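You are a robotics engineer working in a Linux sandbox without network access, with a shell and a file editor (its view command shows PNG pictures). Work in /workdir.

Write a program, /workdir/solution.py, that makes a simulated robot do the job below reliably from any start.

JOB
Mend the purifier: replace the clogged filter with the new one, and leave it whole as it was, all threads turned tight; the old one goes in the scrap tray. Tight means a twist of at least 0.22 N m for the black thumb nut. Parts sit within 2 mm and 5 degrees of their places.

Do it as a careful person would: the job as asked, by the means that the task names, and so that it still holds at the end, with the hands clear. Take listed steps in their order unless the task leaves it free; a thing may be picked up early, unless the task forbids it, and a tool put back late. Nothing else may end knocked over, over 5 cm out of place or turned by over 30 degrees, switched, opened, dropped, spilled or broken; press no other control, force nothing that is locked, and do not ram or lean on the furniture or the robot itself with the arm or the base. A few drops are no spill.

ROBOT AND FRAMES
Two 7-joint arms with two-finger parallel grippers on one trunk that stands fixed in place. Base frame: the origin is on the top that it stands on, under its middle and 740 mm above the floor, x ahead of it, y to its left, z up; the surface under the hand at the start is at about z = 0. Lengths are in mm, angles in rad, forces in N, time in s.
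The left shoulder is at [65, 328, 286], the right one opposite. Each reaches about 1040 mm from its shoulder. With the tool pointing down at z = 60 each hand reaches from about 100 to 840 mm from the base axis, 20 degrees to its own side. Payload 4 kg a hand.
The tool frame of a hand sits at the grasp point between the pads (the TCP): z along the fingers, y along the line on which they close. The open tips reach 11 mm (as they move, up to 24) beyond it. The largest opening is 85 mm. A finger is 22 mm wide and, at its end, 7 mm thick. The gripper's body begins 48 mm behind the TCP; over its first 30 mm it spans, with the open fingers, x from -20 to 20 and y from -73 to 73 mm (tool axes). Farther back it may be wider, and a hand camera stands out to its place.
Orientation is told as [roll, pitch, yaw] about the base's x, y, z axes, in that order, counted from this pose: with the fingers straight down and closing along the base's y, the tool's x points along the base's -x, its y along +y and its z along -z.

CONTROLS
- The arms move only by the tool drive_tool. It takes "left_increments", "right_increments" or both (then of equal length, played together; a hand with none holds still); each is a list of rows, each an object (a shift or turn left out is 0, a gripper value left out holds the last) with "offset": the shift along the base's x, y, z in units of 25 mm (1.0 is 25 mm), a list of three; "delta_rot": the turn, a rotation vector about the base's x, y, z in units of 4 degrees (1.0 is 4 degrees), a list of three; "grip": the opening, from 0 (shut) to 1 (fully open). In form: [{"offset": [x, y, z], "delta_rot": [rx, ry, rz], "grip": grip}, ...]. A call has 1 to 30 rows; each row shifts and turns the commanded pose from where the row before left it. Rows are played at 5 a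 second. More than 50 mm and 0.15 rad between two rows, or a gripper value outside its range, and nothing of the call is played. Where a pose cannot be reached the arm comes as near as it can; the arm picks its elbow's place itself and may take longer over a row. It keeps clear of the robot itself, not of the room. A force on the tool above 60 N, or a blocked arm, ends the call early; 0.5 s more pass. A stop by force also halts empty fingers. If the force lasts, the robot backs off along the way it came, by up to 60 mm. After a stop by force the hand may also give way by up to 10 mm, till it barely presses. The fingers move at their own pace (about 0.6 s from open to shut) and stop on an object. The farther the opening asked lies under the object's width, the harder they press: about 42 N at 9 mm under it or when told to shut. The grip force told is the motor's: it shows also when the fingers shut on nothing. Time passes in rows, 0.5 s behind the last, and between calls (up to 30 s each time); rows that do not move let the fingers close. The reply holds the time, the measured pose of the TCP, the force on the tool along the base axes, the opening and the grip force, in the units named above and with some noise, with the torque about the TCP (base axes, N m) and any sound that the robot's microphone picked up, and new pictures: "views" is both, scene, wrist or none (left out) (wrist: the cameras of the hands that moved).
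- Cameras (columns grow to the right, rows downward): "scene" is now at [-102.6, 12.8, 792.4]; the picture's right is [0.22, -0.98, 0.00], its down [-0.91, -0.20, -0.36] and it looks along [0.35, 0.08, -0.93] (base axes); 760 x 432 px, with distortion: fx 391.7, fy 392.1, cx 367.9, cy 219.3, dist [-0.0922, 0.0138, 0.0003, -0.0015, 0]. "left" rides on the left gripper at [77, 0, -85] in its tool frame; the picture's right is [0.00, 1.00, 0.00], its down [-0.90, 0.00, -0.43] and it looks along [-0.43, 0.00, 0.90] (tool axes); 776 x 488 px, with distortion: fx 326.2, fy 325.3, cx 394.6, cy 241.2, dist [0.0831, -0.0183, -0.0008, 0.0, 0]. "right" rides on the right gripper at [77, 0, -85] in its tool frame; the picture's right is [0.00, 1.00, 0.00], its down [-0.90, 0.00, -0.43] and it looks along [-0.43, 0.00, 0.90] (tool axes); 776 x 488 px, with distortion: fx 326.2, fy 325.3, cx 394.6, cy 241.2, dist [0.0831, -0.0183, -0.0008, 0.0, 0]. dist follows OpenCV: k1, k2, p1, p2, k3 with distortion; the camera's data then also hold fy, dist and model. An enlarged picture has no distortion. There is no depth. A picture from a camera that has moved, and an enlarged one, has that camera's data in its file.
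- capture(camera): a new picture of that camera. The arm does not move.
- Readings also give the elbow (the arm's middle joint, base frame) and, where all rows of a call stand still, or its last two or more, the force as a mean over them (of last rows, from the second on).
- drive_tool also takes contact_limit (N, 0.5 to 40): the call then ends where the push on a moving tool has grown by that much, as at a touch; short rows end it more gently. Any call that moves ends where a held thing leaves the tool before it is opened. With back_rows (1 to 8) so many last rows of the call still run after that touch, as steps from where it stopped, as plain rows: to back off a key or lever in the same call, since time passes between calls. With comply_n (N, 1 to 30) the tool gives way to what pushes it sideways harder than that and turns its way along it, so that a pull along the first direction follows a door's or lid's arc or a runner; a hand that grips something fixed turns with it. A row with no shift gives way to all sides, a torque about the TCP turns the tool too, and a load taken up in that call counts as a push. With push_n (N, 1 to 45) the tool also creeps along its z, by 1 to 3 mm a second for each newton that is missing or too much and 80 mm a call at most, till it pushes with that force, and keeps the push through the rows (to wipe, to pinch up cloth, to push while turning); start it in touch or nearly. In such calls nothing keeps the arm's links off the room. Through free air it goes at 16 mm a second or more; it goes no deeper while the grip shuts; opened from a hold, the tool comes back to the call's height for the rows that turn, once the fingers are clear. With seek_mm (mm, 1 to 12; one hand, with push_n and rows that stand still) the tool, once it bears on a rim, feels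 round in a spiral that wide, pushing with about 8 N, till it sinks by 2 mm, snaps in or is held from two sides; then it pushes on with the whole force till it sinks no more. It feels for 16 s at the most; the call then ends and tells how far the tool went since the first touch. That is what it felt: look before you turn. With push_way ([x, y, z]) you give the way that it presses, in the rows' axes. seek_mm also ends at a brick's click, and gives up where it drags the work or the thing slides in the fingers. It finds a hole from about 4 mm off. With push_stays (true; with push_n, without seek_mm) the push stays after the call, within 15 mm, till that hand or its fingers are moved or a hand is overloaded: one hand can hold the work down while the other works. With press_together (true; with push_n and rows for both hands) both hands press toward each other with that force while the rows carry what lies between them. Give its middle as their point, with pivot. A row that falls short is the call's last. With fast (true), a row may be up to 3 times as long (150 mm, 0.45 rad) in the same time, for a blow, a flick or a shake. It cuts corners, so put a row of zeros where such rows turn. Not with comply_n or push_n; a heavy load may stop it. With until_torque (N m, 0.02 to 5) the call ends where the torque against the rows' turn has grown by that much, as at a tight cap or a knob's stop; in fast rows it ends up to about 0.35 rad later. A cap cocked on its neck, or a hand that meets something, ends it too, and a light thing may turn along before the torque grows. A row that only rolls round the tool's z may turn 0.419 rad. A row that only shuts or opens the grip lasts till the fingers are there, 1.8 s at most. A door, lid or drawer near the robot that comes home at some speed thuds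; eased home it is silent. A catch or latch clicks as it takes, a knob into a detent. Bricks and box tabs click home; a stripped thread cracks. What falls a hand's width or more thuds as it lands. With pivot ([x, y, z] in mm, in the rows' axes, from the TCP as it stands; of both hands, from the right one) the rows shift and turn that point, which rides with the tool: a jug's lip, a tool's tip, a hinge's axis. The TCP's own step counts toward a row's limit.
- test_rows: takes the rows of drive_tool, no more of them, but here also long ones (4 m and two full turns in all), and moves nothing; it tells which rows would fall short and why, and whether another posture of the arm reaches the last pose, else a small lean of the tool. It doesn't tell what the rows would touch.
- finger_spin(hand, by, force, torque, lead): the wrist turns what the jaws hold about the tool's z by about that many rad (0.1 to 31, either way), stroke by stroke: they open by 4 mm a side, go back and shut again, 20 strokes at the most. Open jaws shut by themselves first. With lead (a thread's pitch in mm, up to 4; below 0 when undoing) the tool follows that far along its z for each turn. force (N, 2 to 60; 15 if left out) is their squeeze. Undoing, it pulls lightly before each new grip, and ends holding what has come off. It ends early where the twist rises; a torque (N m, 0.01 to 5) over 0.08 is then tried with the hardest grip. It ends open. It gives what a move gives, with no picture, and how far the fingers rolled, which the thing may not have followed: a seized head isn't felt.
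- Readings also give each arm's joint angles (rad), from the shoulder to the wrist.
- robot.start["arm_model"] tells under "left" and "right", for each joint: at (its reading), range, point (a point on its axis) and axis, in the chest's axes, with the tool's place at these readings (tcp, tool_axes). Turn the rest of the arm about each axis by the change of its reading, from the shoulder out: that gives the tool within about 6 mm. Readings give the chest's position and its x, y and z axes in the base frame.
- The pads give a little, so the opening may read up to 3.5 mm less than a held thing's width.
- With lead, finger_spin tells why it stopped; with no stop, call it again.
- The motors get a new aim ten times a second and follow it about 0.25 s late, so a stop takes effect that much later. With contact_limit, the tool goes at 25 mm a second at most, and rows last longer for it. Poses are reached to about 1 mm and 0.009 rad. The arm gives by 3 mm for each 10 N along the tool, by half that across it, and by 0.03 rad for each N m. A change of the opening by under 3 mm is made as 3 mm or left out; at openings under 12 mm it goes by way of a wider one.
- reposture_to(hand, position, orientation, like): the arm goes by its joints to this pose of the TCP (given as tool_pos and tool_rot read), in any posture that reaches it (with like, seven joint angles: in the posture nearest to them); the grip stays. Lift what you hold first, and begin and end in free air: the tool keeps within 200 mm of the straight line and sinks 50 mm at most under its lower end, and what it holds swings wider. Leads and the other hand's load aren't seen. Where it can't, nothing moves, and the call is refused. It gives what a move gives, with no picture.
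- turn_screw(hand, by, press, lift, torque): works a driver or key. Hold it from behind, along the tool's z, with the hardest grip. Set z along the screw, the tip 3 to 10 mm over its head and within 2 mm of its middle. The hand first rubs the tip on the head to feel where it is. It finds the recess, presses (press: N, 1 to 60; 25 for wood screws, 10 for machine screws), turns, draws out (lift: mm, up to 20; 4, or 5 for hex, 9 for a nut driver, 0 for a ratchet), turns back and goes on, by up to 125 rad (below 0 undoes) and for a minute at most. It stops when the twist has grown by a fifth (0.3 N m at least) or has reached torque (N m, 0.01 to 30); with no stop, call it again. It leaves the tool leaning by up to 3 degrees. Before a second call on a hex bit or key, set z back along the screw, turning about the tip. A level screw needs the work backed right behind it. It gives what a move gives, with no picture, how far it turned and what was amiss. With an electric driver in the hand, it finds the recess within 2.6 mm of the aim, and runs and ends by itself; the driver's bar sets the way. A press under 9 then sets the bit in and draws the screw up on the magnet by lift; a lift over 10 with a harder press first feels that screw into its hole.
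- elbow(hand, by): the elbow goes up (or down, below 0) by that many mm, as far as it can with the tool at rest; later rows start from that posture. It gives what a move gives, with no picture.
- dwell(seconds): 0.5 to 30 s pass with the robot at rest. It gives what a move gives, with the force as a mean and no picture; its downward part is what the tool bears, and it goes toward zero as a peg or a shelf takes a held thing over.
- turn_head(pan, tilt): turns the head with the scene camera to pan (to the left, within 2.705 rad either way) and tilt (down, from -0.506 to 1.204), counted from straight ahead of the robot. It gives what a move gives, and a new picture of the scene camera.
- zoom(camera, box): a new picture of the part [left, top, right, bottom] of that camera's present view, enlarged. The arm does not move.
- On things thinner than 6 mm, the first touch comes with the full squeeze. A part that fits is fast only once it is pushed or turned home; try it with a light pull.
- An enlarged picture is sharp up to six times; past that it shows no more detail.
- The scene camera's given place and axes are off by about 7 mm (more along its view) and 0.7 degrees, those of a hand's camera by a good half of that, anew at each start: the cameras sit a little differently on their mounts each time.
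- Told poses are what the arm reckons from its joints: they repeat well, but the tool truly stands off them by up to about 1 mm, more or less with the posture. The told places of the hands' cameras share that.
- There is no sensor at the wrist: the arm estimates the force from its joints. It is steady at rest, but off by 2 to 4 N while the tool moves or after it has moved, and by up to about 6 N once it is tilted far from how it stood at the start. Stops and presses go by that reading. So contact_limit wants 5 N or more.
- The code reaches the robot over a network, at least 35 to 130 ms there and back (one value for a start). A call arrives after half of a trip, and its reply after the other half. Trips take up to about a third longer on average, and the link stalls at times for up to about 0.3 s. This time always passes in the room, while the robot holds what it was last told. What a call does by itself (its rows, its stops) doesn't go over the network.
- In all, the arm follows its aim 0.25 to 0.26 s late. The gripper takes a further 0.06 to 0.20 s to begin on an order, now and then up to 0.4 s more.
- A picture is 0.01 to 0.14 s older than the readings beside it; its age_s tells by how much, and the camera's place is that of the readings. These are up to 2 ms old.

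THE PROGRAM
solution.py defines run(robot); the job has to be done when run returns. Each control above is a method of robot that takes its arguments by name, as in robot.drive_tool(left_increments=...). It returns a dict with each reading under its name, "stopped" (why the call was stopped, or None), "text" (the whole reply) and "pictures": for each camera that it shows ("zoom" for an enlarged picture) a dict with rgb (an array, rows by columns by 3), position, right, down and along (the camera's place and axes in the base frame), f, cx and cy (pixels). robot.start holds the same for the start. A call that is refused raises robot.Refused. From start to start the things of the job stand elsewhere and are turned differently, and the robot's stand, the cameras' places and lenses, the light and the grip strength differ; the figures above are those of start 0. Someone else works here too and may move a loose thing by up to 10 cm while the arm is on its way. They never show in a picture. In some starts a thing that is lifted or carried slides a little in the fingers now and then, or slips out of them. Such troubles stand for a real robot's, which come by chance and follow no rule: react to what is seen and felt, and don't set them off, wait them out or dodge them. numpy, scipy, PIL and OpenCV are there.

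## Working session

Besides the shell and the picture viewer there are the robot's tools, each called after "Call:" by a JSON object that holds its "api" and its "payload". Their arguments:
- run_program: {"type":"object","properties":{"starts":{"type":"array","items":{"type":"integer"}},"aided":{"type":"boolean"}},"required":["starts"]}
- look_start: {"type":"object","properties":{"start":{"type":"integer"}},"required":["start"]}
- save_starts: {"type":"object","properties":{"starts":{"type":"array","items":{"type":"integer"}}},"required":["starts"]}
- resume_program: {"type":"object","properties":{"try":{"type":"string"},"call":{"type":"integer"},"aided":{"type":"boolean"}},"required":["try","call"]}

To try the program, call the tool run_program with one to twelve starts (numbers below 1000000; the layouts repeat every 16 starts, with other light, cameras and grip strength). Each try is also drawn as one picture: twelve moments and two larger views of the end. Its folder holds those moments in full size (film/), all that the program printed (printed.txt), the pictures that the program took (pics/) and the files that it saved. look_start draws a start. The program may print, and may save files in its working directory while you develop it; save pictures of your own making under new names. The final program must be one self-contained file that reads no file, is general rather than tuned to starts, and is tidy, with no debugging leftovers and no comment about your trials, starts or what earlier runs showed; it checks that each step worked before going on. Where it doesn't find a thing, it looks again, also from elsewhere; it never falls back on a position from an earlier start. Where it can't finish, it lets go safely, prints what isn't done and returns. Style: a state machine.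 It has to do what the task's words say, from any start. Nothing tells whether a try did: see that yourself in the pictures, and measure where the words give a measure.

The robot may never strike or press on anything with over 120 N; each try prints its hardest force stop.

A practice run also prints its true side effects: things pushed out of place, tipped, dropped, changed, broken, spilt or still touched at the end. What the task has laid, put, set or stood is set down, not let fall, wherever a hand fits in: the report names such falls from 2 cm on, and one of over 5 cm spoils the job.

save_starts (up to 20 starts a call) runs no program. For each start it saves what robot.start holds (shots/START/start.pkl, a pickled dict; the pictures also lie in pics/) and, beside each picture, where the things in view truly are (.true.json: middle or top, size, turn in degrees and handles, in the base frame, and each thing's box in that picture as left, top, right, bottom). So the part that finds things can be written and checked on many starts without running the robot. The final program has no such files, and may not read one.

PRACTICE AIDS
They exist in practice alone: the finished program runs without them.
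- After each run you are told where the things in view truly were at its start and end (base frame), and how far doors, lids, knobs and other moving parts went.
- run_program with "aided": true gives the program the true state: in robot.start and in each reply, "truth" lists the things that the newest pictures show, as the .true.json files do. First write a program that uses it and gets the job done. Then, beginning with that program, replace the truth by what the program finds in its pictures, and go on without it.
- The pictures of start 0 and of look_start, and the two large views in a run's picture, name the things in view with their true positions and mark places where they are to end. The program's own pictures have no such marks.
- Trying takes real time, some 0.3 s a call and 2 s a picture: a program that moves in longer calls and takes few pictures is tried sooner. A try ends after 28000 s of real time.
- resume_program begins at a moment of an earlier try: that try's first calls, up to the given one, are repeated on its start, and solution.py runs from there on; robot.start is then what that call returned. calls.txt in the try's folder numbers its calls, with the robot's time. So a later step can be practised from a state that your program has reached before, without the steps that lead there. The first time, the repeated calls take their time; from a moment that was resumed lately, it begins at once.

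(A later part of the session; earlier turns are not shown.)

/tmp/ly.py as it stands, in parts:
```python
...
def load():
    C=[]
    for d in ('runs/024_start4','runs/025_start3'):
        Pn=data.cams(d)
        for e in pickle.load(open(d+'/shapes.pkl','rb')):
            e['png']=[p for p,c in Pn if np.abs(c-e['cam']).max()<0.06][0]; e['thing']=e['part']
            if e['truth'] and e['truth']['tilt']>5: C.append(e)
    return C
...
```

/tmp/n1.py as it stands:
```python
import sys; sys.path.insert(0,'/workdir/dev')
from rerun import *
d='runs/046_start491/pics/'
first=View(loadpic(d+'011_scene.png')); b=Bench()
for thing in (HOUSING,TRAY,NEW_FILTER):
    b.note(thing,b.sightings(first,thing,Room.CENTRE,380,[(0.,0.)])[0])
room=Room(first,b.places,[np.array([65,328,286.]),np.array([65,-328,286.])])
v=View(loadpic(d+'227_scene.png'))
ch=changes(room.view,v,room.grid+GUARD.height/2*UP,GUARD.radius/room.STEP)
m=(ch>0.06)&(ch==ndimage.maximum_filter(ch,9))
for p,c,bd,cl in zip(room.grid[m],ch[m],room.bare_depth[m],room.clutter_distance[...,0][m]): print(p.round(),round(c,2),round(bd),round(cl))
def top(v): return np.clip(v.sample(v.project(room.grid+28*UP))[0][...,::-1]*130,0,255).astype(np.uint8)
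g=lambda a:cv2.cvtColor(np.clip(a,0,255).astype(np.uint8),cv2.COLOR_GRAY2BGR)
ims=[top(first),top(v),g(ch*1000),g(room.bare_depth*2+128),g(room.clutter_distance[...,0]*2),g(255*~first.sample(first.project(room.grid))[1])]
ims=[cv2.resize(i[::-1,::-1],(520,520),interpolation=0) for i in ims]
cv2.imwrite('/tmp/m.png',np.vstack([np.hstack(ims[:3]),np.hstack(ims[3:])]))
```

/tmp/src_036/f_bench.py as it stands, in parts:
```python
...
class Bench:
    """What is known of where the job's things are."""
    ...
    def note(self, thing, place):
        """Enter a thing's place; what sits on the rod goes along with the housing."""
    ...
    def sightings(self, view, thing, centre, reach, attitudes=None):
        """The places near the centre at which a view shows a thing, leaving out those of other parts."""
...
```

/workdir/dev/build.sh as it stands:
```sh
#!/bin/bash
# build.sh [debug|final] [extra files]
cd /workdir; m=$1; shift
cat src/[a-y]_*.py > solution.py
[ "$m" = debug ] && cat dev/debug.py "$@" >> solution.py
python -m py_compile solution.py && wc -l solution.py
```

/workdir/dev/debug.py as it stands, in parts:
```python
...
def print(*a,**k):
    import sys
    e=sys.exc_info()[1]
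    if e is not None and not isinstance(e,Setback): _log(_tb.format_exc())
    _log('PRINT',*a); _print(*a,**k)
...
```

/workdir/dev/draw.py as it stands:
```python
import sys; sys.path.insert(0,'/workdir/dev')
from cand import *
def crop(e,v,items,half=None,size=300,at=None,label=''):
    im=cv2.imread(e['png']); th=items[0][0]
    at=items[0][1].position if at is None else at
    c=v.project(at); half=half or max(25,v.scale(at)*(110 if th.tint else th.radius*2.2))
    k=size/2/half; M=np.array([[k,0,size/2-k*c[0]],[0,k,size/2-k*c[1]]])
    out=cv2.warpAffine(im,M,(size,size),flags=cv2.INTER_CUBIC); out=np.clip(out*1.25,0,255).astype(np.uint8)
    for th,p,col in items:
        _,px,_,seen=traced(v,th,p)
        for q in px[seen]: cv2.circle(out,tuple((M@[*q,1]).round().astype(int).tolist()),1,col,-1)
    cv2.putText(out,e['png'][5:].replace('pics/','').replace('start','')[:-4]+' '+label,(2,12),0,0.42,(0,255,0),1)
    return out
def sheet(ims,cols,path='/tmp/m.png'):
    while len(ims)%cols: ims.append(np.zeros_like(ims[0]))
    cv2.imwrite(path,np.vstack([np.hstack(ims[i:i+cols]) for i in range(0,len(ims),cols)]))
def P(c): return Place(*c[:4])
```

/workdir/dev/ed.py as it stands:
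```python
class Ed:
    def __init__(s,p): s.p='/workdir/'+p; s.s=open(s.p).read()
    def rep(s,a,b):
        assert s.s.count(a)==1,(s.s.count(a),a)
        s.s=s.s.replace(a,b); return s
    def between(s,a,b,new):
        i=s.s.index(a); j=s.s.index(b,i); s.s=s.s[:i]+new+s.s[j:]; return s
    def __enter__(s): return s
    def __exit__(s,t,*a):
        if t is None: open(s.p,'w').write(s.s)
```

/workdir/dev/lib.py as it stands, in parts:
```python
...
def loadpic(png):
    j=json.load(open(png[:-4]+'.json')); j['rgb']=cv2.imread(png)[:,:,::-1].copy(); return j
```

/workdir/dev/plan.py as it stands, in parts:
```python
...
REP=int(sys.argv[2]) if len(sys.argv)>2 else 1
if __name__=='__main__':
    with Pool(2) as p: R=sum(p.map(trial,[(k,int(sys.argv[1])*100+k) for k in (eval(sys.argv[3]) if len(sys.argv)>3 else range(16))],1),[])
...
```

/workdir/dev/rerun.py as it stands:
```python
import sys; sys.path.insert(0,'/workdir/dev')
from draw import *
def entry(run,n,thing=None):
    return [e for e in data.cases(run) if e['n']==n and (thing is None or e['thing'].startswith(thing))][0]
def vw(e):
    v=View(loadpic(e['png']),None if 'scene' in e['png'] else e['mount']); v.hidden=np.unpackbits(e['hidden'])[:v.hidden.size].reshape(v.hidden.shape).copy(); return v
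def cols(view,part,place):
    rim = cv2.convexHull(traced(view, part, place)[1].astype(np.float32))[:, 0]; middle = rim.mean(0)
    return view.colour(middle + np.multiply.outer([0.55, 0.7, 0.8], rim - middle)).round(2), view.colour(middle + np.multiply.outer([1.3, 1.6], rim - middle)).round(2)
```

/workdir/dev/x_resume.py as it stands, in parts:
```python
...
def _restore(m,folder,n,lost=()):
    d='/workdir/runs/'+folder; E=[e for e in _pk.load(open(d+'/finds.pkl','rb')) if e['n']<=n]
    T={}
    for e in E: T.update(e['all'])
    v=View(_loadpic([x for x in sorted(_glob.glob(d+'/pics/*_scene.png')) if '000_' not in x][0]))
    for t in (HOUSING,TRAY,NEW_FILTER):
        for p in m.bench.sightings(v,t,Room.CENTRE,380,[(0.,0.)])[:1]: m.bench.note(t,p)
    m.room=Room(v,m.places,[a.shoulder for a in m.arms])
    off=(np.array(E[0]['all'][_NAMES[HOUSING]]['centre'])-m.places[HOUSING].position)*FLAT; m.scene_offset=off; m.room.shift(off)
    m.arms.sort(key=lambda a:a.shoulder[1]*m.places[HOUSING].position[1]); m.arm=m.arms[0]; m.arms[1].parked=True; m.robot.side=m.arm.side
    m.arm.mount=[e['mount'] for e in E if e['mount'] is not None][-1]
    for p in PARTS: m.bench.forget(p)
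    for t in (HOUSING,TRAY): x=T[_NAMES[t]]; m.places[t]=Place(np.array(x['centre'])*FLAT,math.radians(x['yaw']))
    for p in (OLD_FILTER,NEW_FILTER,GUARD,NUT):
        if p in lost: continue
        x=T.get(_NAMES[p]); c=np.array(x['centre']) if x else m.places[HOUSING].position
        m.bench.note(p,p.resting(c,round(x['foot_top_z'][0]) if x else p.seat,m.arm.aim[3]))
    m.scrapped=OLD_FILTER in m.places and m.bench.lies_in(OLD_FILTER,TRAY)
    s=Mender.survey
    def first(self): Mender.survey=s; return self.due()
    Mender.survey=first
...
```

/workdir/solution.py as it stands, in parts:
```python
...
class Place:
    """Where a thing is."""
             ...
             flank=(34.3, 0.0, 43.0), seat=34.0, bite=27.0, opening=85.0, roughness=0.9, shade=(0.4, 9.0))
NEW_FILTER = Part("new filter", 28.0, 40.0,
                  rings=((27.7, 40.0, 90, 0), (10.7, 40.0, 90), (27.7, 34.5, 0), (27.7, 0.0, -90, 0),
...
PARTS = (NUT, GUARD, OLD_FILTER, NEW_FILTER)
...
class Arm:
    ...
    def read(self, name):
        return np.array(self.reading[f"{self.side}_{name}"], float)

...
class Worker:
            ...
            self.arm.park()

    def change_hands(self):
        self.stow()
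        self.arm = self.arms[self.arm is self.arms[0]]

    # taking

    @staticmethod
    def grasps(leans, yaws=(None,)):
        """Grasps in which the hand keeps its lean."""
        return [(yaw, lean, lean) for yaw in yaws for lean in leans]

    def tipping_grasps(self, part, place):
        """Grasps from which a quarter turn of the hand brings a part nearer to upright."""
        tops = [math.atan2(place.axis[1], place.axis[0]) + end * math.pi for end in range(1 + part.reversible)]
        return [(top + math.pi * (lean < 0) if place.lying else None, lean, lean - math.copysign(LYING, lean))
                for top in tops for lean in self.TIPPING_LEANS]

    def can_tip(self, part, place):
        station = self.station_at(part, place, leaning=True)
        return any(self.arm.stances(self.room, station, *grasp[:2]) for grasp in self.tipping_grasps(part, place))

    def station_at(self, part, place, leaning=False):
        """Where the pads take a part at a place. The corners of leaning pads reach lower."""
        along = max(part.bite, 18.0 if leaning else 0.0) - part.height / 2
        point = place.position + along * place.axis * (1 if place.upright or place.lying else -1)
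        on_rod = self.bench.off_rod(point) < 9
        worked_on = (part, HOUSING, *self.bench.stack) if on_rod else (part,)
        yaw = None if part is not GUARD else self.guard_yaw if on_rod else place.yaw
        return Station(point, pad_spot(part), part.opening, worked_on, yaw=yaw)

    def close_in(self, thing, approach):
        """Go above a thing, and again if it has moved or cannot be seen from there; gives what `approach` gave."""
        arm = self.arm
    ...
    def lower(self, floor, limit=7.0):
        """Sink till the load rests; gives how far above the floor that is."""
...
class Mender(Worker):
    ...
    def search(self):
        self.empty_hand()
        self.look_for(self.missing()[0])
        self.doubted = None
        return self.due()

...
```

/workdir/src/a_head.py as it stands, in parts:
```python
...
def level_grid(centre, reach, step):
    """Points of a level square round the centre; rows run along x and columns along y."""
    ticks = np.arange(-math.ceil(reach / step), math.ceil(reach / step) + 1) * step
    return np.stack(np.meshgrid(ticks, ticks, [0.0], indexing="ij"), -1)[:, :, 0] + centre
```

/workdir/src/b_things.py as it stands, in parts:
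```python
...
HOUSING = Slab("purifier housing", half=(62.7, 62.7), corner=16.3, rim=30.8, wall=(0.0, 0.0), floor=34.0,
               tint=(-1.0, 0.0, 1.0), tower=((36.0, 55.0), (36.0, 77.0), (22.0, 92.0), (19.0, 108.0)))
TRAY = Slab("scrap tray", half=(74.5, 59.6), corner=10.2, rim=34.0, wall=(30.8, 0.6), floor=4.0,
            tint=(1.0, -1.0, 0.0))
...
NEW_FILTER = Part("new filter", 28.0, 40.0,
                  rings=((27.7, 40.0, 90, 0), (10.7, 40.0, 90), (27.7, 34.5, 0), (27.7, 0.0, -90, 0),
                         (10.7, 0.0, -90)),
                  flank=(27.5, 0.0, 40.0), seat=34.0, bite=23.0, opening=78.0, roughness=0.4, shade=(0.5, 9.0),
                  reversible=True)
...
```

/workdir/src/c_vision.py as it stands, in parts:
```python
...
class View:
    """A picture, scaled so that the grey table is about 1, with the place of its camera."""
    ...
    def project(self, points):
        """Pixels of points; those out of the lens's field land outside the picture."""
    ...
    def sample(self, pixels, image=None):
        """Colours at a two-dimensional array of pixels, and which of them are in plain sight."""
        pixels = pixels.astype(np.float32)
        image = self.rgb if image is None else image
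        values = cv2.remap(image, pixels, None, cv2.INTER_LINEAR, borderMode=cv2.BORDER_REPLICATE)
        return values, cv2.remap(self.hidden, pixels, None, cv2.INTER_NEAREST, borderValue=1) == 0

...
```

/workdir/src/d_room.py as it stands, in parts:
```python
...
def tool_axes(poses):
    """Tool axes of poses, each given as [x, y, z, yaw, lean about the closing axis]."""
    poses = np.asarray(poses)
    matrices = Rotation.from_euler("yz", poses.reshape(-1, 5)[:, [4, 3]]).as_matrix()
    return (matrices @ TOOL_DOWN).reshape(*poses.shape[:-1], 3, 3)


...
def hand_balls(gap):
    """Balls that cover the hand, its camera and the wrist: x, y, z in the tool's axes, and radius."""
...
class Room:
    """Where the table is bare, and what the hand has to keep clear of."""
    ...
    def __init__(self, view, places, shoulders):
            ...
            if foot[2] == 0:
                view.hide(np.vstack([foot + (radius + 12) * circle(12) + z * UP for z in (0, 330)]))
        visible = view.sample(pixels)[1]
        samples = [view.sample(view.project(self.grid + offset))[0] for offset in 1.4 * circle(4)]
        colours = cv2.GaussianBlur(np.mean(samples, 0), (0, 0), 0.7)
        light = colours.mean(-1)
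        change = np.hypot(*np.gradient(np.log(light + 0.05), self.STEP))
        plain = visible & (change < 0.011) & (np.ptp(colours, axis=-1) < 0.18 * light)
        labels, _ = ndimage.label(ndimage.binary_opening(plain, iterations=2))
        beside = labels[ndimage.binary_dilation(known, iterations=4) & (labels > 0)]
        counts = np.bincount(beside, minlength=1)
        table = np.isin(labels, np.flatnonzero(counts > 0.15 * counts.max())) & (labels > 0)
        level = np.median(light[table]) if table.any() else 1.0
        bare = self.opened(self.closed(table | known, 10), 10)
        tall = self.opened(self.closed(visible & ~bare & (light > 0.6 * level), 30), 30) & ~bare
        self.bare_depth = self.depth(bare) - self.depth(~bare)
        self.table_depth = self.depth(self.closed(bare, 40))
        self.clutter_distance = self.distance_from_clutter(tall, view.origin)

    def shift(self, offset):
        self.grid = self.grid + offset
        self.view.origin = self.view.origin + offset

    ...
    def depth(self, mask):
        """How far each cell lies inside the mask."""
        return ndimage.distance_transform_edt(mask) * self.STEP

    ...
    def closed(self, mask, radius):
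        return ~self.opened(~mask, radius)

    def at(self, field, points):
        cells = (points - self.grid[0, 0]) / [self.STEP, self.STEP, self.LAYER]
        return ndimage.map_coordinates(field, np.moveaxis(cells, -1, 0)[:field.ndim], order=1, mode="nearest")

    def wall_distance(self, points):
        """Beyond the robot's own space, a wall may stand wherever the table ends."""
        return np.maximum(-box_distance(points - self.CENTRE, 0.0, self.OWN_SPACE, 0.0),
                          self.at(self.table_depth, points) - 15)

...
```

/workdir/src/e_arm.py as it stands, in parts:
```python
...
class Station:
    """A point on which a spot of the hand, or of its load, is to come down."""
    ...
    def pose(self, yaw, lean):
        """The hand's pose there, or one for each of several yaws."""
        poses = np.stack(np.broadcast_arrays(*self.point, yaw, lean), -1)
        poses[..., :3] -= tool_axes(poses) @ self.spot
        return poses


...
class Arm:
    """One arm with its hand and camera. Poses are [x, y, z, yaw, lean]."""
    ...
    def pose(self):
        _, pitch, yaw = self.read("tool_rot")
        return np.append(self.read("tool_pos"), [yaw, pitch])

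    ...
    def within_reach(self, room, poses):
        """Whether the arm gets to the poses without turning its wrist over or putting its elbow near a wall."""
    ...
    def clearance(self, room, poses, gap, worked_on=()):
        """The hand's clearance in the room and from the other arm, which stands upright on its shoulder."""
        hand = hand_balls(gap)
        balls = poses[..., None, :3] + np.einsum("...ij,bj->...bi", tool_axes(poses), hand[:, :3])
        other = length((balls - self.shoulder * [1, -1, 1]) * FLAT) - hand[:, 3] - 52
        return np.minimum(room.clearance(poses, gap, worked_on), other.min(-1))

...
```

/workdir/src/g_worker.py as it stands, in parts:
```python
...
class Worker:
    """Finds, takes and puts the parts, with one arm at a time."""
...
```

View /tmp/m.png

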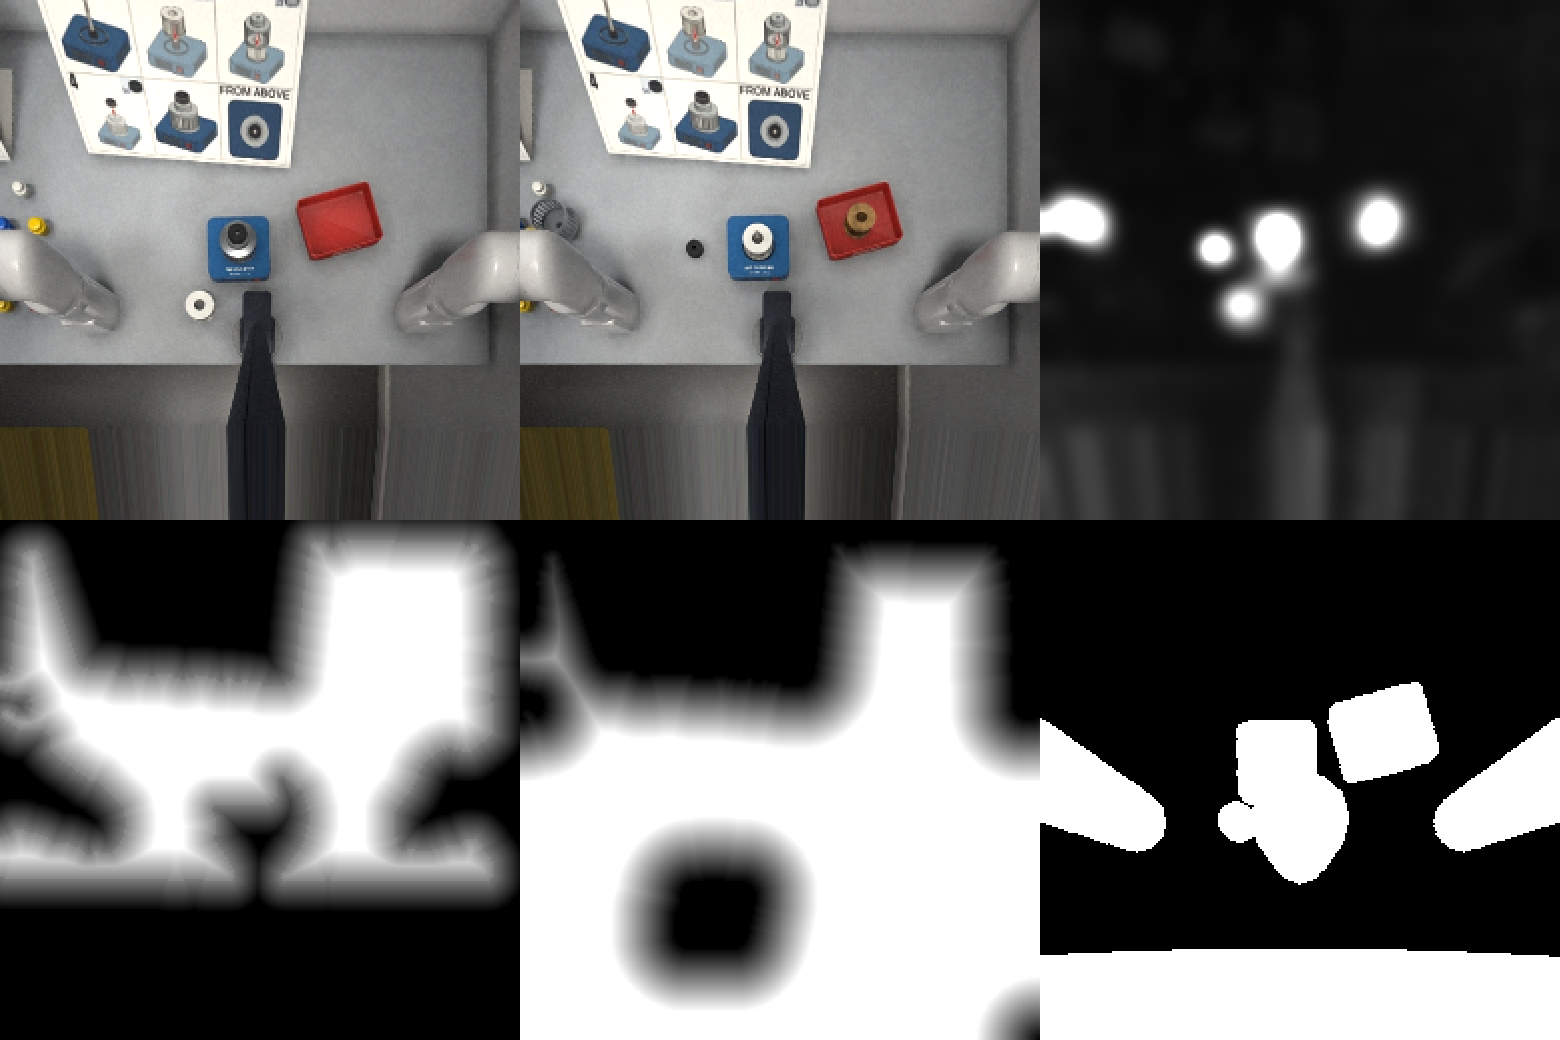

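```bash
cd /workdir; cat > /tmp/sl.py <<'E'
import glob,re,numpy as np
L={'guard':'G','new filter':'F','clogged':'O','nut':'N'}
out=[]
for f in sorted(glob.glob('runs/0[2-4]*/log.txt')):
    lines=open(f).read().split('\n')
    forced='x_drop' in open(f.replace('log.txt','solution.py')).read() or 'forced' in open(f).read().lower() or 'DROP' in open(f).read()
    for i,l in enumerate(lines):
        if l.startswith('PRINT') and 'slipped' in l:
            k=[v for n,v in L.items() if n in l.split(':')[-1]][0]
            j=i
            while j>0 and not re.search(r't\d+ drive_',lines[j]): j-=1
            m=re.search(r'\[(-?[\d.]+) (-?[\d.]+) (-?[\d.]+)\]',lines[j])
            if not m: continue
            p=np.array([float(x) for x in m.groups()])
            q=None
            for l2 in lines[i:i+120]:
                if l2.startswith('PRINT') and 'slipped' in l2 and l2 is not l: break
                m=re.search(k+r'\[(-?[\d.]+) (-?[\d.]+)\]z(-?\d+)y-?\d+(TILT[\d.]+)?',l2)
                if m and (' capt' in l2 or ' turn' in l2):
                    q=m; 
                    if 'turn' in l2: break
                if q and l2.startswith('=====') and 'search' not in l2: break
            if q: print(f[5:-8],'F' if forced else 'R',k,p.round(),q.group(1),q.group(2),'z',q.group(3),q.group(4),'d',round(np.hypot(float(q.group(1))-p[0],float(q.group(2))-p[1])))
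            else: print(f[5:-8],'F' if forced else 'R',k,p.round(),'?')
E
python /tmp/sl.py | cut -c1-100 | awk '$2=="R"' | tail -60; python /tmp/sl.py | awk '$2=="F"' | wc -l; cat dev/x_drop.py
```

```text
032_start1 R G [181.  70. 164.] 182 70 z 34 None d 1
035_start4 R O [226. 103. 160.] 226 103 z 34 None d 1
036_start4 R N [213. 233. 127.] 194 242 z 0 None d 21
036_start6 R G [206.  58. 166.] 213 45 z 30 TILT32 d 14
041_start34 R F [210. 169. 166.] 317 314 z 0 TILT180 d 180
041_start34 R F [318. 313. 137.] 295 311 z 0 TILT180 d 23
041_start43 R G [183.  39. 158.] 183 39 z 34 None d 0
041_start44 R G [170.  52. 151.] 169 53 z 34 None d 2
045_start212 R G [ 335. -230.  163.] 180 -279 z 0 TILT180 d 163
045_start212 R G [ 182. -276.  122.] 179 -288 z 0 TILT180 d 12
54

# ---- practice only: let the load fall at random moments, to exercise the recovery
import random as _rnd
_DROPS=Counter(); _P=[0.3]; _STATE=[None]
_call0=Arm.call
def _call1(s,control,**k):
    rows=k.get(s.side+'_increments')
    if rows and s.load and len(rows)>3 and len(k)==1 and not _DROPS[_M[0].step_due(),s.load.part.name] and _rnd.random()<_P[0]:
        i=_rnd.randrange(len(rows)-1); rows[i]['grip']=min(1,(2*s.load.part.radius+25)/85); _DROPS[_M[0].step_due(),s.load.part.name]+=1
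        _log('DROP',s.load.part.name,'row',i,'of',len(rows),'from',_n(np.round(s.aim)))
    return _call0(s,control,**k)
Arm.call=_call1
def _setup(m): _rnd.seed(int(m.robot.start['pictures']['scene']['rgb'].sum())+_SEED)
_SEED=7
```

```bash
cd /workdir; cat dev/plan.py | head -40; cat >> /tmp/n1.py <<'E'
import pickle,glob
st=pickle.load(open(glob.glob('shots/11/start.pkl')[0],'rb'))
class R: start=st
for side in ('left','right'):
    a=Arm(R,side)
    for pt in ([226,448,180.],[245,440,180.]):
      for lean in Worker.LEANS:
        yaws=np.arange(24)*math.pi/12
        poses=Station(np.array(pt)).pose(yaws,lean)
        hand=hand_balls(85); balls = poses[..., None, :3] + np.einsum("...ij,bj->...bi", tool_axes(poses), hand[:, :3])
        wall=(room.wall_distance(balls)-hand[:,3]).min(-1); cl=(room.at(room.clutter_distance,balls)-5-hand[:,3]).min(-1)
        free=a.clearance(room,poses,85); re=a.within_reach(room,poses)
        print(side,pt,lean,'reach',re.sum(),'free',(free>0).sum(),'both',(re&(free>0)).sum(),'wall',wall.max().round(),'clutter',cl.max().round())
im=g(room.table_depth*2); cv2.imwrite('/tmp/m.png',cv2.resize(im[::-1,::-1],(520,520),interpolation=0))
E
python /tmp/n1.py | tail -32
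```

```text
# kinematic dry run of the planner: can a part lying anywhere in any attitude be fetched?
import sys; sys.path.insert(0,'/workdir/dev')
from draw import *
import glob, copy, random
from multiprocessing import Pool
class Fake:
    Refused=KeyError
    def __init__(s,start): s.start=start
    def test_rows(s,**k): return {'text':'ok'}
def drive(s,poses,opening=None,**o):
    p=np.array(poses[-1],float); s._q7=float(s.wrist_roll(p)); s.aim=p; s._n+=len(poses); s._log.append(p)
    if opening is not None: s._gap=opening
    return 'touch' if 'contact_limit' in o and s.load else None
def read(s,name):
    if name=='joint angles': return np.array([0,0,0,0,0,0,getattr(s,'_q7',0.)])
    return np.array(s.reading[f'{s.side}_{name}'],float)
def fold(s,inward,bends):
    slopes,bearing=np.cumsum(bends),s.sign*inward
    s.aim=np.array([*(s.shoulder+turning(bearing)@[np.sin(slopes)@s.LINKS,0,np.cos(slopes)@s.LINKS]),wrapped(bearing+math.pi),math.pi-slopes[2]]); s._q7=0.
Arm.drive=drive; Arm.read=read; Arm.fold=fold; Arm._n=0; Arm._gap=85.; Arm._log=[]
Arm.pose=property(lambda s:getattr(s,'aim',np.zeros(5)).copy()); Arm.gap=property(lambda s:s._gap)
Arm.forget_aim=lambda s:None; Arm.tuck_elbow=lambda s,k=0:None; Arm.look=lambda s:None; Arm.spans=lambda s,p:True
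Worker.observe=lambda s,*t:0.0; Worker.lower=lambda s,f,l=0:(s.arm.drive([raised(s.arm.aim,s.arm.aim[2]-s.load_height()+f)]),0.0)[1]
def world(k):
    d=[x for x in sorted(glob.glob(f'runs/03*_start{k}')) if glob.glob(x+'/pics/009_scene.png')][-1]
    m=Mender(Fake(pickle.load(open(f'shots/{k}/start.pkl','rb')))); v=View(loadpic(d+'/pics/009_scene.png'))
    m.scene=lambda *a:v; m.map_room(); return m
def trial(a):
    k,seed=a; m0=world(k); out=[]; rnd=random.Random(seed)
    H=m0.places[HOUSING].position
    for part,tilt in ((NUT,math.pi),(NUT,LYING),(GUARD,math.pi),(GUARD,LYING),(NEW_FILTER,LYING),(NUT,0),(GUARD,0),(OLD_FILTER,0))*REP:
        m=copy.deepcopy(m0,{id(t):t for t in (*PARTS,HOUSING,TRAY)}); m.bench.forget(part); m.bench.stack=[]
        for p in PARTS:
            if p is not NEW_FILTER: m.places.pop(p,None)
        while True:
            p=H+np.array([rnd.uniform(-220,220),rnd.uniform(-220,220),0])
            if m.room.at(m.room.bare_depth,p[None])>part.radius and all(t.distance(q,p)>part.radius+2 for t,q in m.places.items()) and all(length(p-f)>r+part.radius+5 for f,r,_ in m.room.posts): break
        m.places[part]=part.resting(p,0,rnd.uniform(-3,3) if tilt==LYING else 0.,tilt); res='FAIL'; t0=time.time(); lifts=[0]
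        for i in range(6):
            try: m.bring(part,TRAY if part is OLD_FILTER else HOUSING,34,120); res='ok%d'%i; break
left [226, 448, 180.0] 0.0 reach 24 free 0 both 0 wall -67.0 clutter 85.0
left [226, 448, 180.0] 0.18 reach 6 free 0 both 0 wall -59.0 clutter 71.0
left [226, 448, 180.0] -0.18 reach 6 free 0 both 0 wall -59.0 clutter 89.0
left [226, 448, 180.0] 0.35 reach 3 free 0 both 0 wall -48.0 clutter 78.0
left [226, 448, 180.0] -0.35 reach 3 free 0 both 0 wall -48.0 clutter 88.0
left [226, 448, 180.0] 0.5 reach 4 free 0 both 0 wall -45.0 clutter 88.0
left [226, 448, 180.0] 0.65 reach 4 free 0 both 0 wall -45.0 clutter 88.0
left [226, 448, 180.0] 0.8 reach 5 free 0 both 0 wall -45.0 clutter 88.0
left [245, 440, 180.0] 0.0 reach 24 free 0 both 0 wall -64.0 clutter 77.0
left [245, 440, 180.0] 0.18 reach 5 free 0 both 0 wall -45.0 clutter 64.0
left [245, 440, 180.0] -0.18 reach 5 free 0 both 0 wall -42.0 clutter 84.0
left [245, 440, 180.0] 0.35 reach 4 free 0 both 0 wall -41.0 clutter 72.0
left [245, 440, 180.0] -0.35 reach 4 free 0 both 0 wall -27.0 clutter 84.0
left [245, 440, 180.0] 0.5 reach 4 free 0 both 0 wall -38.0 clutter 83.0
left [245, 440, 180.0] 0.65 reach 4 free 0 both 0 wall -44.0 clutter 83.0
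left [245, 440, 180.0] 0.8 reach 5 free 0 both 0 wall -30.0 clutter 83.0
right [226, 448, 180.0] 0.0 reach 0 free 0 both 0 wall -67.0 clutter 85.0
right [226, 448, 180.0] 0.18 reach 0 free 0 both 0 wall -59.0 clutter 71.0
right [226, 448, 180.0] -0.18 reach 0 free 0 both 0 wall -59.0 clutter 89.0
right [226, 448, 180.0] 0.35 reach 0 free 0 both 0 wall -48.0 clutter 78.0
right [226, 448, 180.0] -0.35 reach 0 free 0 both 0 wall -48.0 clutter 88.0
right [226, 448, 180.0] 0.5 reach 5 free 0 both 0 wall -45.0 clutter 88.0
right [226, 448, 180.0] 0.65 reach 7 free 0 both 0 wall -45.0 clutter 88.0
right [226, 448, 180.0] 0.8 reach 8 free 0 both 0 wall -45.0 clutter 88.0
right [245, 440, 180.0] 0.0 reach 0 free 0 both 0 wall -64.0 clutter 77.0
right [245, 440, 180.0] 0.18 reach 0 free 0 both 0 wall -45.0 clutter 64.0
right [245, 440, 180.0] -0.18 reach 0 free 0 both 0 wall -42.0 clutter 84.0
right [245, 440, 180.0] 0.35 reach 0 free 0 both 0 wall -41.0 clutter 72.0
right [245, 440, 180.0] -0.35 reach 0 free 0 both 0 wall -27.0 clutter 84.0
right [245, 440, 180.0] 0.5 reach 5 free 0 both 0 wall -38.0 clutter 83.0
right [245, 440, 180.0] 0.65 reach 7 free 0 both 0 wall -44.0 clutter 83.0
right [245, 440, 180.0] 0.8 reach 7 free 0 both 0 wall -30.0 clutter 83.0
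```

```bash
cd /workdir; cat > /tmp/n2.py <<'E'
import sys; sys.path.insert(0,'/workdir/dev')
from rerun import *
import glob,re
from multiprocessing import Pool
def room_of(d):
    p=sorted(x for x in glob.glob(d+'/pics/*_scene.png') if not x.endswith('000_scene.png'))[0]
    first=View(loadpic(p)); b=Bench()
    for thing in (HOUSING,TRAY,NEW_FILTER):
        for pl in b.sightings(first,thing,Room.CENTRE,380,[(0.,0.)])[:1]: b.note(thing,pl)
    return Room(first,b.places,[np.array([65,328,286.]),np.array([65,-328,286.])])
def w(d):
    try: r=room_of(d)
    except Exception as e: return None
    bare=r.bare_depth>0
    hull=cv2.fillConvexPoly(np.zeros(bare.shape,np.uint8),cv2.convexHull(np.argwhere(bare)[:,::-1].astype(np.int32)),1)>0
    im=np.clip(r.view.sample(r.view.project(r.grid))[0][...,::-1]*120,0,255).astype(np.uint8)
    im[bare&~ndimage.binary_erosion(bare,border_value=1)]=(0,255,0); im[hull&~ndimage.binary_erosion(hull,border_value=1)]=(0,0,255)
    im[(r.clutter_distance[...,0]==0)]//=2
    im=np.ascontiguousarray(im[::-1,::-1][:200]); cv2.putText(im,d[5:],(2,195),0,0.45,(0,255,255),1)
    P=r.grid[hull]
    return int(d.split('start')[1])%16,d,P[:,0].min(),P[:,0].max(),P[:,1].min(),P[:,1].max(),im
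if __name__=='__main__':
    D=sorted(d for a in sys.argv[1:] for d in glob.glob('runs/'+a))
    with Pool(2) as p: R=[r for r in p.map(w,D,1) if r]
    R.sort(key=lambda r:r[:2]); pickle.dump(R,open('/tmp/hulls.pkl','wb'))
    for k in range(16): print(k,' | '.join('%d %d %d %d'%r[2:6] for r in R if r[0]==k))
    sheet([next(r[6] for r in R if r[0]==k) for k in range(16) if any(r[0]==k for r in R)],4)
    cv2.imwrite('/tmp/m.png',cv2.resize(cv2.imread('/tmp/m.png'),None,fx=1.5,fy=1.5))
E
time python /tmp/n2.py '039*' '04*'
```

```text
0 -294 670 -520 520 | -38 646 -464 520 | -54 650 -472 520
1 -274 646 -520 520 | -50 634 -432 520 | -42 670 -456 520 | -38 646 -432 520
2 -34 670 -424 520 | -46 638 -432 520 | -50 642 -440 520 | -42 650 -428 520
3 -46 646 -484 520 | -294 658 -520 520 | -242 646 -520 520 | -38 646 -468 520
4 -42 658 -484 520 | -262 634 -520 520 | -42 630 -452 520
5 -42 654 -484 520 | -282 642 -520 520 | -38 650 -472 520
6 -286 670 -520 520 | -50 634 -468 520 | -42 646 -472 520 | -38 638 -468 520
7 -46 670 -476 520 | -206 638 -520 520 | -38 634 -468 520
8 -54 634 -480 520 | -42 650 -480 520 | -58 618 -464 520 | -50 646 -484 520
9 -38 654 -476 520 | -42 646 -492 520 | -42 650 -468 520
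10 -202 314 -520 432 | -270 670 -520 520 | -290 670 -520 520 | -278 670 -520 520
11 -42 642 -464 520 | -206 634 -520 520 | -50 630 -464 520
12 -58 622 -480 520 | -46 638 -484 520 | -46 638 -484 520
13 -210 670 -520 520 | -210 670 -520 520 | -254 670 -520 520 | -266 670 -520 520 | -198 290 -520 416
14 -234 670 -520 520 | -274 310 -520 408 | -202 282 -520 412
15 -294 670 -520 520 | -38 646 -480 520 | -230 634 -520 520 | -58 630 -472 520 | -58 630 -472 520 | -302 670 -520 520
real	4m4.898s
user	7m53.346s
sys	0m6.725s
```

View /tmp/m.png

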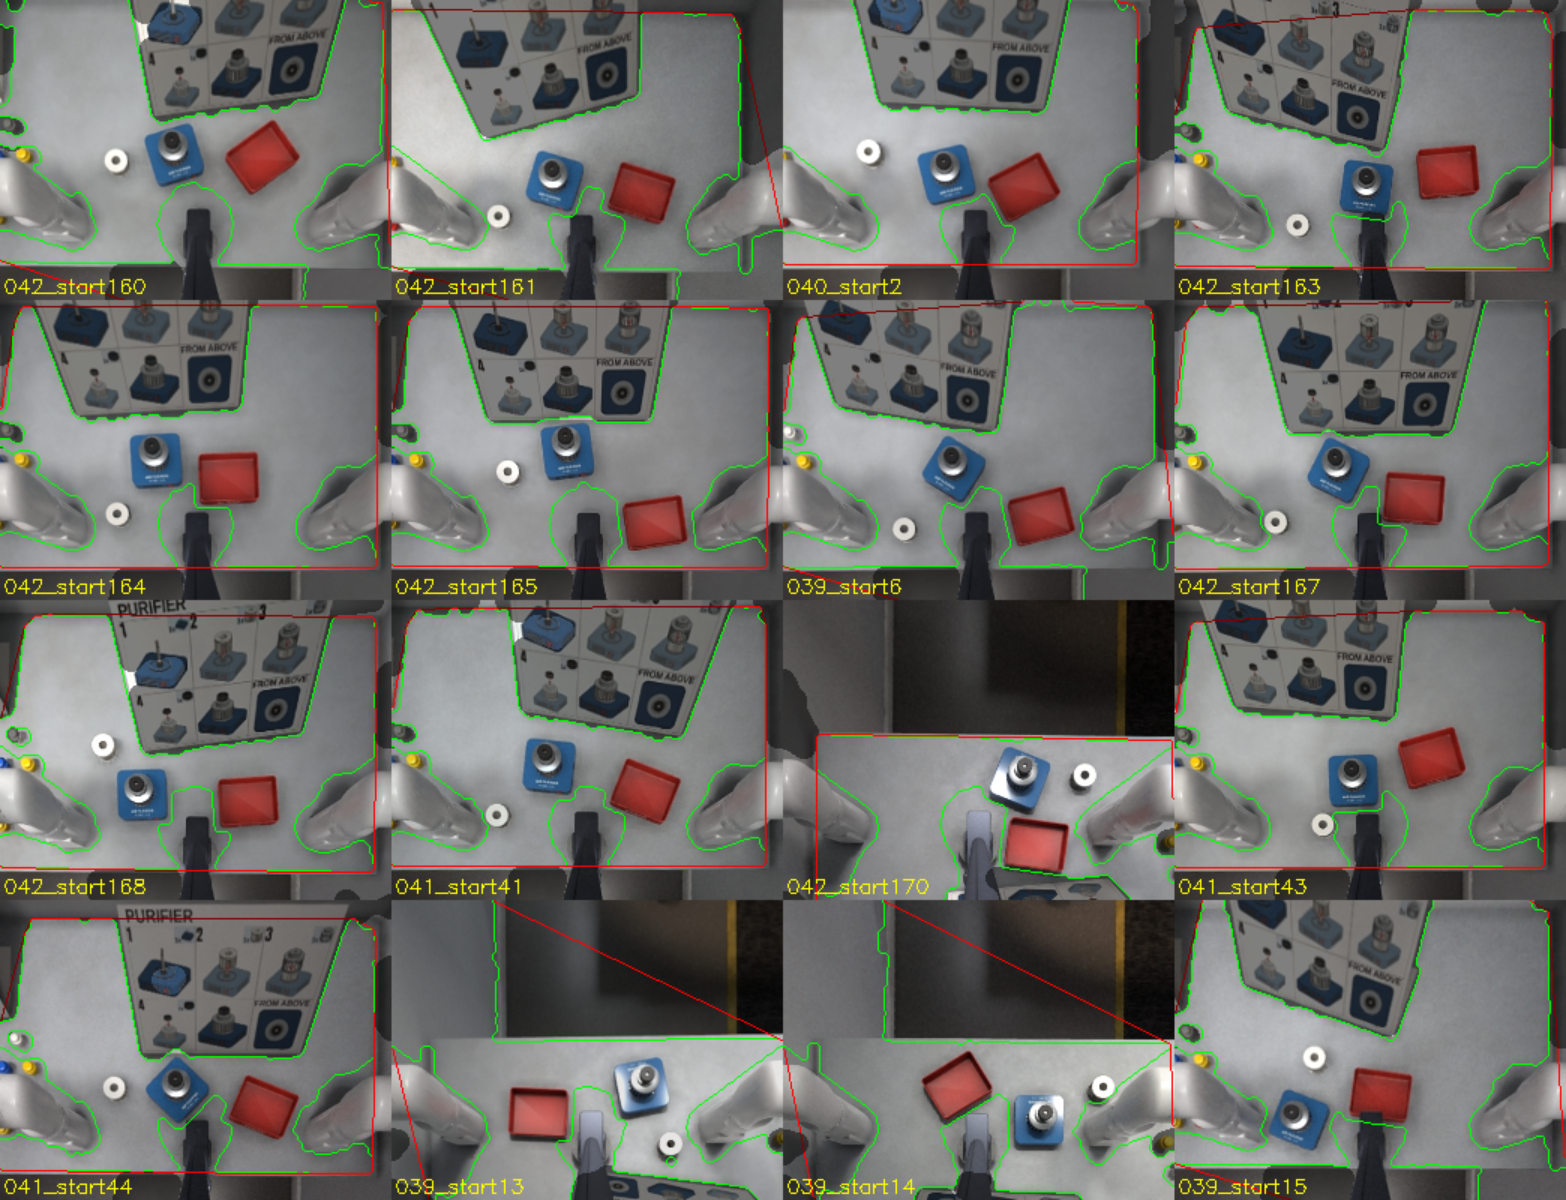

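```bash
cd /workdir; cat > /tmp/n3.py <<'E'
import sys; sys.path.insert(0,'/workdir/dev')
from rerun import *
import glob,re,os
from multiprocessing import Pool
def w(d):
    try:
        p=sorted(x for x in glob.glob(d+'/pics/*_scene.png') if not x.endswith('000_scene.png'))[0]
        first=View(loadpic(p)); b=Bench()
        for thing in (HOUSING,TRAY,NEW_FILTER):
            for pl in b.sightings(first,thing,Room.CENTRE,380,[(0.,0.)])[:1]: b.note(thing,pl)
        return p,{t.name:(pl.position,pl.yaw,pl.tilt) for t,pl in b.places.items()}
    except Exception as e: return None
if __name__=='__main__':
    old=pickle.load(open('/tmp/scenes.pkl','rb')) if os.path.exists('/tmp/scenes.pkl') else []
    have={p.split('/pics')[0] for p,_ in old}
    D=sorted(d for a in sys.argv[1:] for d in glob.glob('runs/'+a) if d not in have)
    with Pool(2) as p: R=[r for r in p.map(w,D,1) if r]
    pickle.dump(old+R,open('/tmp/scenes.pkl','wb')); print(len(old+R))
E
time python /tmp/n3.py '038*' '039*' '04*'
cat > /tmp/n4.py <<'E'
import sys; sys.path.insert(0,'/workdir/dev')
from rerun import *
S=pickle.load(open('/tmp/scenes.pkl','rb'))
grid=level_grid(Room.CENTRE,520,4.); X=grid[:,0,0]
res={}
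for p,pl in S:
    k=int(p.split('start')[1].split('/')[0])%16; v=View(loadpic(p)); c,vis=v.sample(v.project(grid)); light=c.mean(-1)
    tab=(X>-180)&(X<260) if k in(10,13,14) else (X>-20)&(X<600); fl=(X>340) if k in(10,13,14) else (X<-90)&(X>-200)
    for th in (0.4,0.5,0.6):
        f=(light<th).mean(1); res.setdefault(th,[]).append((f[tab].max(),f[fl].min(),p))
for th,r in res.items(): print(th,'table max',sorted(round(x[0],2) for x in r)[-6:],'floor min',sorted(round(x[1],2) for x in r)[:6])
E
python /tmp/n4.py
```

```text
63
0.4 table max [np.float64(0.16), np.float64(0.17), np.float64(0.19), np.float64(0.19), np.float64(0.19), np.float64(0.24)] floor min [np.float64(0.11), np.float64(0.11), np.float64(0.12), np.float64(0.13), np.float64(0.13), np.float64(0.13)]
0.5 table max [np.float64(0.19), np.float64(0.2), np.float64(0.22), np.float64(0.23), np.float64(0.24), np.float64(0.28)] floor min [np.float64(0.17), np.float64(0.18), np.float64(0.2), np.float64(0.21), np.float64(0.21), np.float64(0.23)]
0.6 table max [np.float64(0.26), np.float64(0.26), np.float64(0.27), np.float64(0.29), np.float64(0.29), np.float64(0.37)] floor min [np.float64(0.21), np.float64(0.3), np.float64(0.31), np.float64(0.31), np.float64(0.33), np.float64(0.34)]
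real	3m45.869s
user	7m23.159s
sys	0m1.210s
```

```bash
cd /workdir; cp -r src /workdir/dev/src_v2_046; cp solution.py dev/solution_046.py; python - <<'E'
import sys; sys.path.insert(0,'/workdir/dev')
from ed import Ed
with Ed('src/d_room.py') as e:
    e.between('''        labels, _ = ndimage.label(ndimage.binary_opening(plain''','''        level = np.median(light[table])''','''        table = self.patches_beside(plain, known)
        table = self.patches_beside(plain & self.inside_edge(table), known)
''')
    e.rep('''        self.table_depth = self.depth(self.closed(bare, 40))
''','''        hull = cv2.convexHull(cv2.findNonZero(bare.astype(np.uint8)))
        self.table_depth = self.depth(cv2.fillConvexPoly(np.zeros(bare.shape, np.uint8), hull, 1))
''')
    e.rep('''    def shift(self, offset):
''','''    @staticmethod
    def patches_beside(plain, known):
        """The plain patches on which the known things stand."""
        labels, _ = ndimage.label(ndimage.binary_opening(plain, iterations=2))
        beside = labels[ndimage.binary_dilation(known, iterations=4) & (labels > 0)]
        counts = np.bincount(beside, minlength=1)
        return np.isin(labels, np.flatnonzero(counts > 0.15 * counts.max())) & (labels > 0)

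    @staticmethod
    def inside_edge(table):
        """The cells on the table's side of its longest straight edge; a wall beyond may be just as grey."""
        rim = table & ~ndimage.binary_erosion(table, border_value=1)
        distance, bearing = cv2.HoughLines(rim.astype(np.uint8), 2, math.radians(0.5), 1)[0].ravel()
        rows, columns = np.indices(table.shape)
        beyond = columns * math.cos(bearing) + rows * math.sin(bearing) - distance
        return beyond * np.median(beyond[table]) > 0

    def shift(self, offset):
''')
E
sed -n '/^class Room/,/def shift/p' src/d_room.py | sed -n 22,45p; dev/build.sh final; cat > /tmp/n2.py <<'E'
import sys; sys.path.insert(0,'/workdir/dev')
from rerun import *
from multiprocessing import Pool
S=pickle.load(open('/tmp/scenes.pkl','rb'))
ALL={t.name:t for t in (*PARTS,HOUSING,TRAY)}
def w(a):
    p,pl=a; d=p.split('/pics')[0]
    r=Room(View(loadpic(p)),{ALL[n]:Place(*v) for n,v in pl.items()},[np.array([65,328,286.]),np.array([65,-328,286.])])
    bare=r.bare_depth>0; hull=r.table_depth>0
    im=np.clip(r.view.sample(r.view.project(r.grid))[0][...,::-1]*120,0,255).astype(np.uint8)
    im[bare&~ndimage.binary_erosion(bare,border_value=1)]=(0,255,0); im[hull&~ndimage.binary_erosion(hull,border_value=1)]=(0,0,255)
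    im[(r.clutter_distance[...,0]==0)]//=2
    im=np.ascontiguousarray(im[::-1,::-1][:250]); cv2.putText(im,d[5:],(2,245),0,0.45,(0,255,255),1)
    P=r.grid[hull]
    return int(d.split('start')[1])%16,d,P[:,0].min(),P[:,0].max(),P[:,1].min(),P[:,1].max(),im
if __name__=='__main__':
    with Pool(2) as p: R=p.map(w,S,1)
    R.sort(key=lambda r:r[:2]); pickle.dump(R,open('/tmp/hulls.pkl','wb'))
    for k in range(16): print(k,' | '.join('%d %d %d %d'%r[2:6] for r in R if r[0]==k))
    sheet([max((r for r in R if r[0]==k),key=lambda r:r[3]-r[2]+r[5]-r[4])[6] for k in range(16)],4)
    cv2.imwrite('/tmp/m.png',cv2.resize(cv2.imread('/tmp/m.png'),None,fx=1.4,fy=1.4))
E
time python /tmp/n2.py
```

```text
        for foot, radius, _ in self.posts:
            if foot[2] == 0:
                view.hide(np.vstack([foot + (radius + 12) * circle(12) + z * UP for z in (0, 330)]))
        visible = view.sample(pixels)[1]
        samples = [view.sample(view.project(self.grid + offset))[0] for offset in 1.4 * circle(4)]
        colours = cv2.GaussianBlur(np.mean(samples, 0), (0, 0), 0.7)
        light = colours.mean(-1)
        change = np.hypot(*np.gradient(np.log(light + 0.05), self.STEP))
        plain = visible & (change < 0.011) & (np.ptp(colours, axis=-1) < 0.18 * light)
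        table = self.patches_beside(plain, known)
        table = self.patches_beside(plain & self.inside_edge(table), known)
        level = np.median(light[table]) if table.any() else 1.0
        bare = self.opened(self.closed(table | known, 10), 10)
        tall = self.opened(self.closed(visible & ~bare & (light > 0.6 * level), 30), 30) & ~bare
        self.bare_depth = self.depth(bare) - self.depth(~bare)
        hull = cv2.convexHull(cv2.findNonZero(bare.astype(np.uint8)))
        self.table_depth = self.depth(cv2.fillConvexPoly(np.zeros(bare.shape, np.uint8), hull, 1))
        self.clutter_distance = self.distance_from_clutter(tall, view.origin)

    @staticmethod
    def patches_beside(plain, known):
        """The plain patches on which the known things stand."""
        labels, _ = ndimage.label(ndimage.binary_opening(plain, iterations=2))
        beside = labels[ndimage.binary_dilation(known, iterations=4) & (labels > 0)]
1847 solution.py
0 -38 670 -500 520 | -34 646 -464 520 | -54 650 -472 520
1 -50 646 -408 520 | -50 634 -432 520 | -42 670 -456 520 | -34 646 -432 520
2 -34 670 -424 520 | -42 638 -432 520 | -50 642 -440 520 | -42 650 -428 520
3 -46 646 -484 520 | -42 658 -492 520 | -58 646 -484 520 | -34 646 -468 520
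4 -42 658 -484 520 | -50 634 -492 520 | -42 630 -452 520
5 -42 654 -484 520 | -34 642 -464 520 | -34 650 -472 520
6 -42 670 -468 520 | -50 634 -468 520 | -42 646 -472 520 | -34 638 -468 520
7 -46 670 -476 520 | -42 638 -468 520 | -34 634 -464 520
8 -54 634 -480 520 | -34 650 -480 520 | -50 618 -464 520 | -50 646 -484 520
9 -42 646 -488 520 | -34 654 -476 520 | -42 646 -492 520 | -34 650 -468 520
10 -202 306 -520 432 | -270 286 -520 412 | -290 282 -520 500 | -278 290 -520 420
11 -42 654 -488 520 | -42 642 -464 520 | -50 634 -476 520 | -50 630 -464 520
12 -50 650 -476 520 | -58 622 -480 520 | -42 638 -484 520 | -42 638 -484 520
13 -210 294 -520 408 | -210 294 -520 408 | -210 294 -520 408 | -254 290 -520 424 | -266 286 -520 416 | -198 286 -520 416
14 -234 298 -520 424 | -274 310 -520 408 | -202 282 -520 412
15 -34 670 -480 520 | -34 646 -480 520 | -54 634 -464 520 | -58 630 -472 520 | -58 630 -472 520 | -42 670 -488 520
real	0m17.093s
user	0m29.260s
sys	0m3.007s
```

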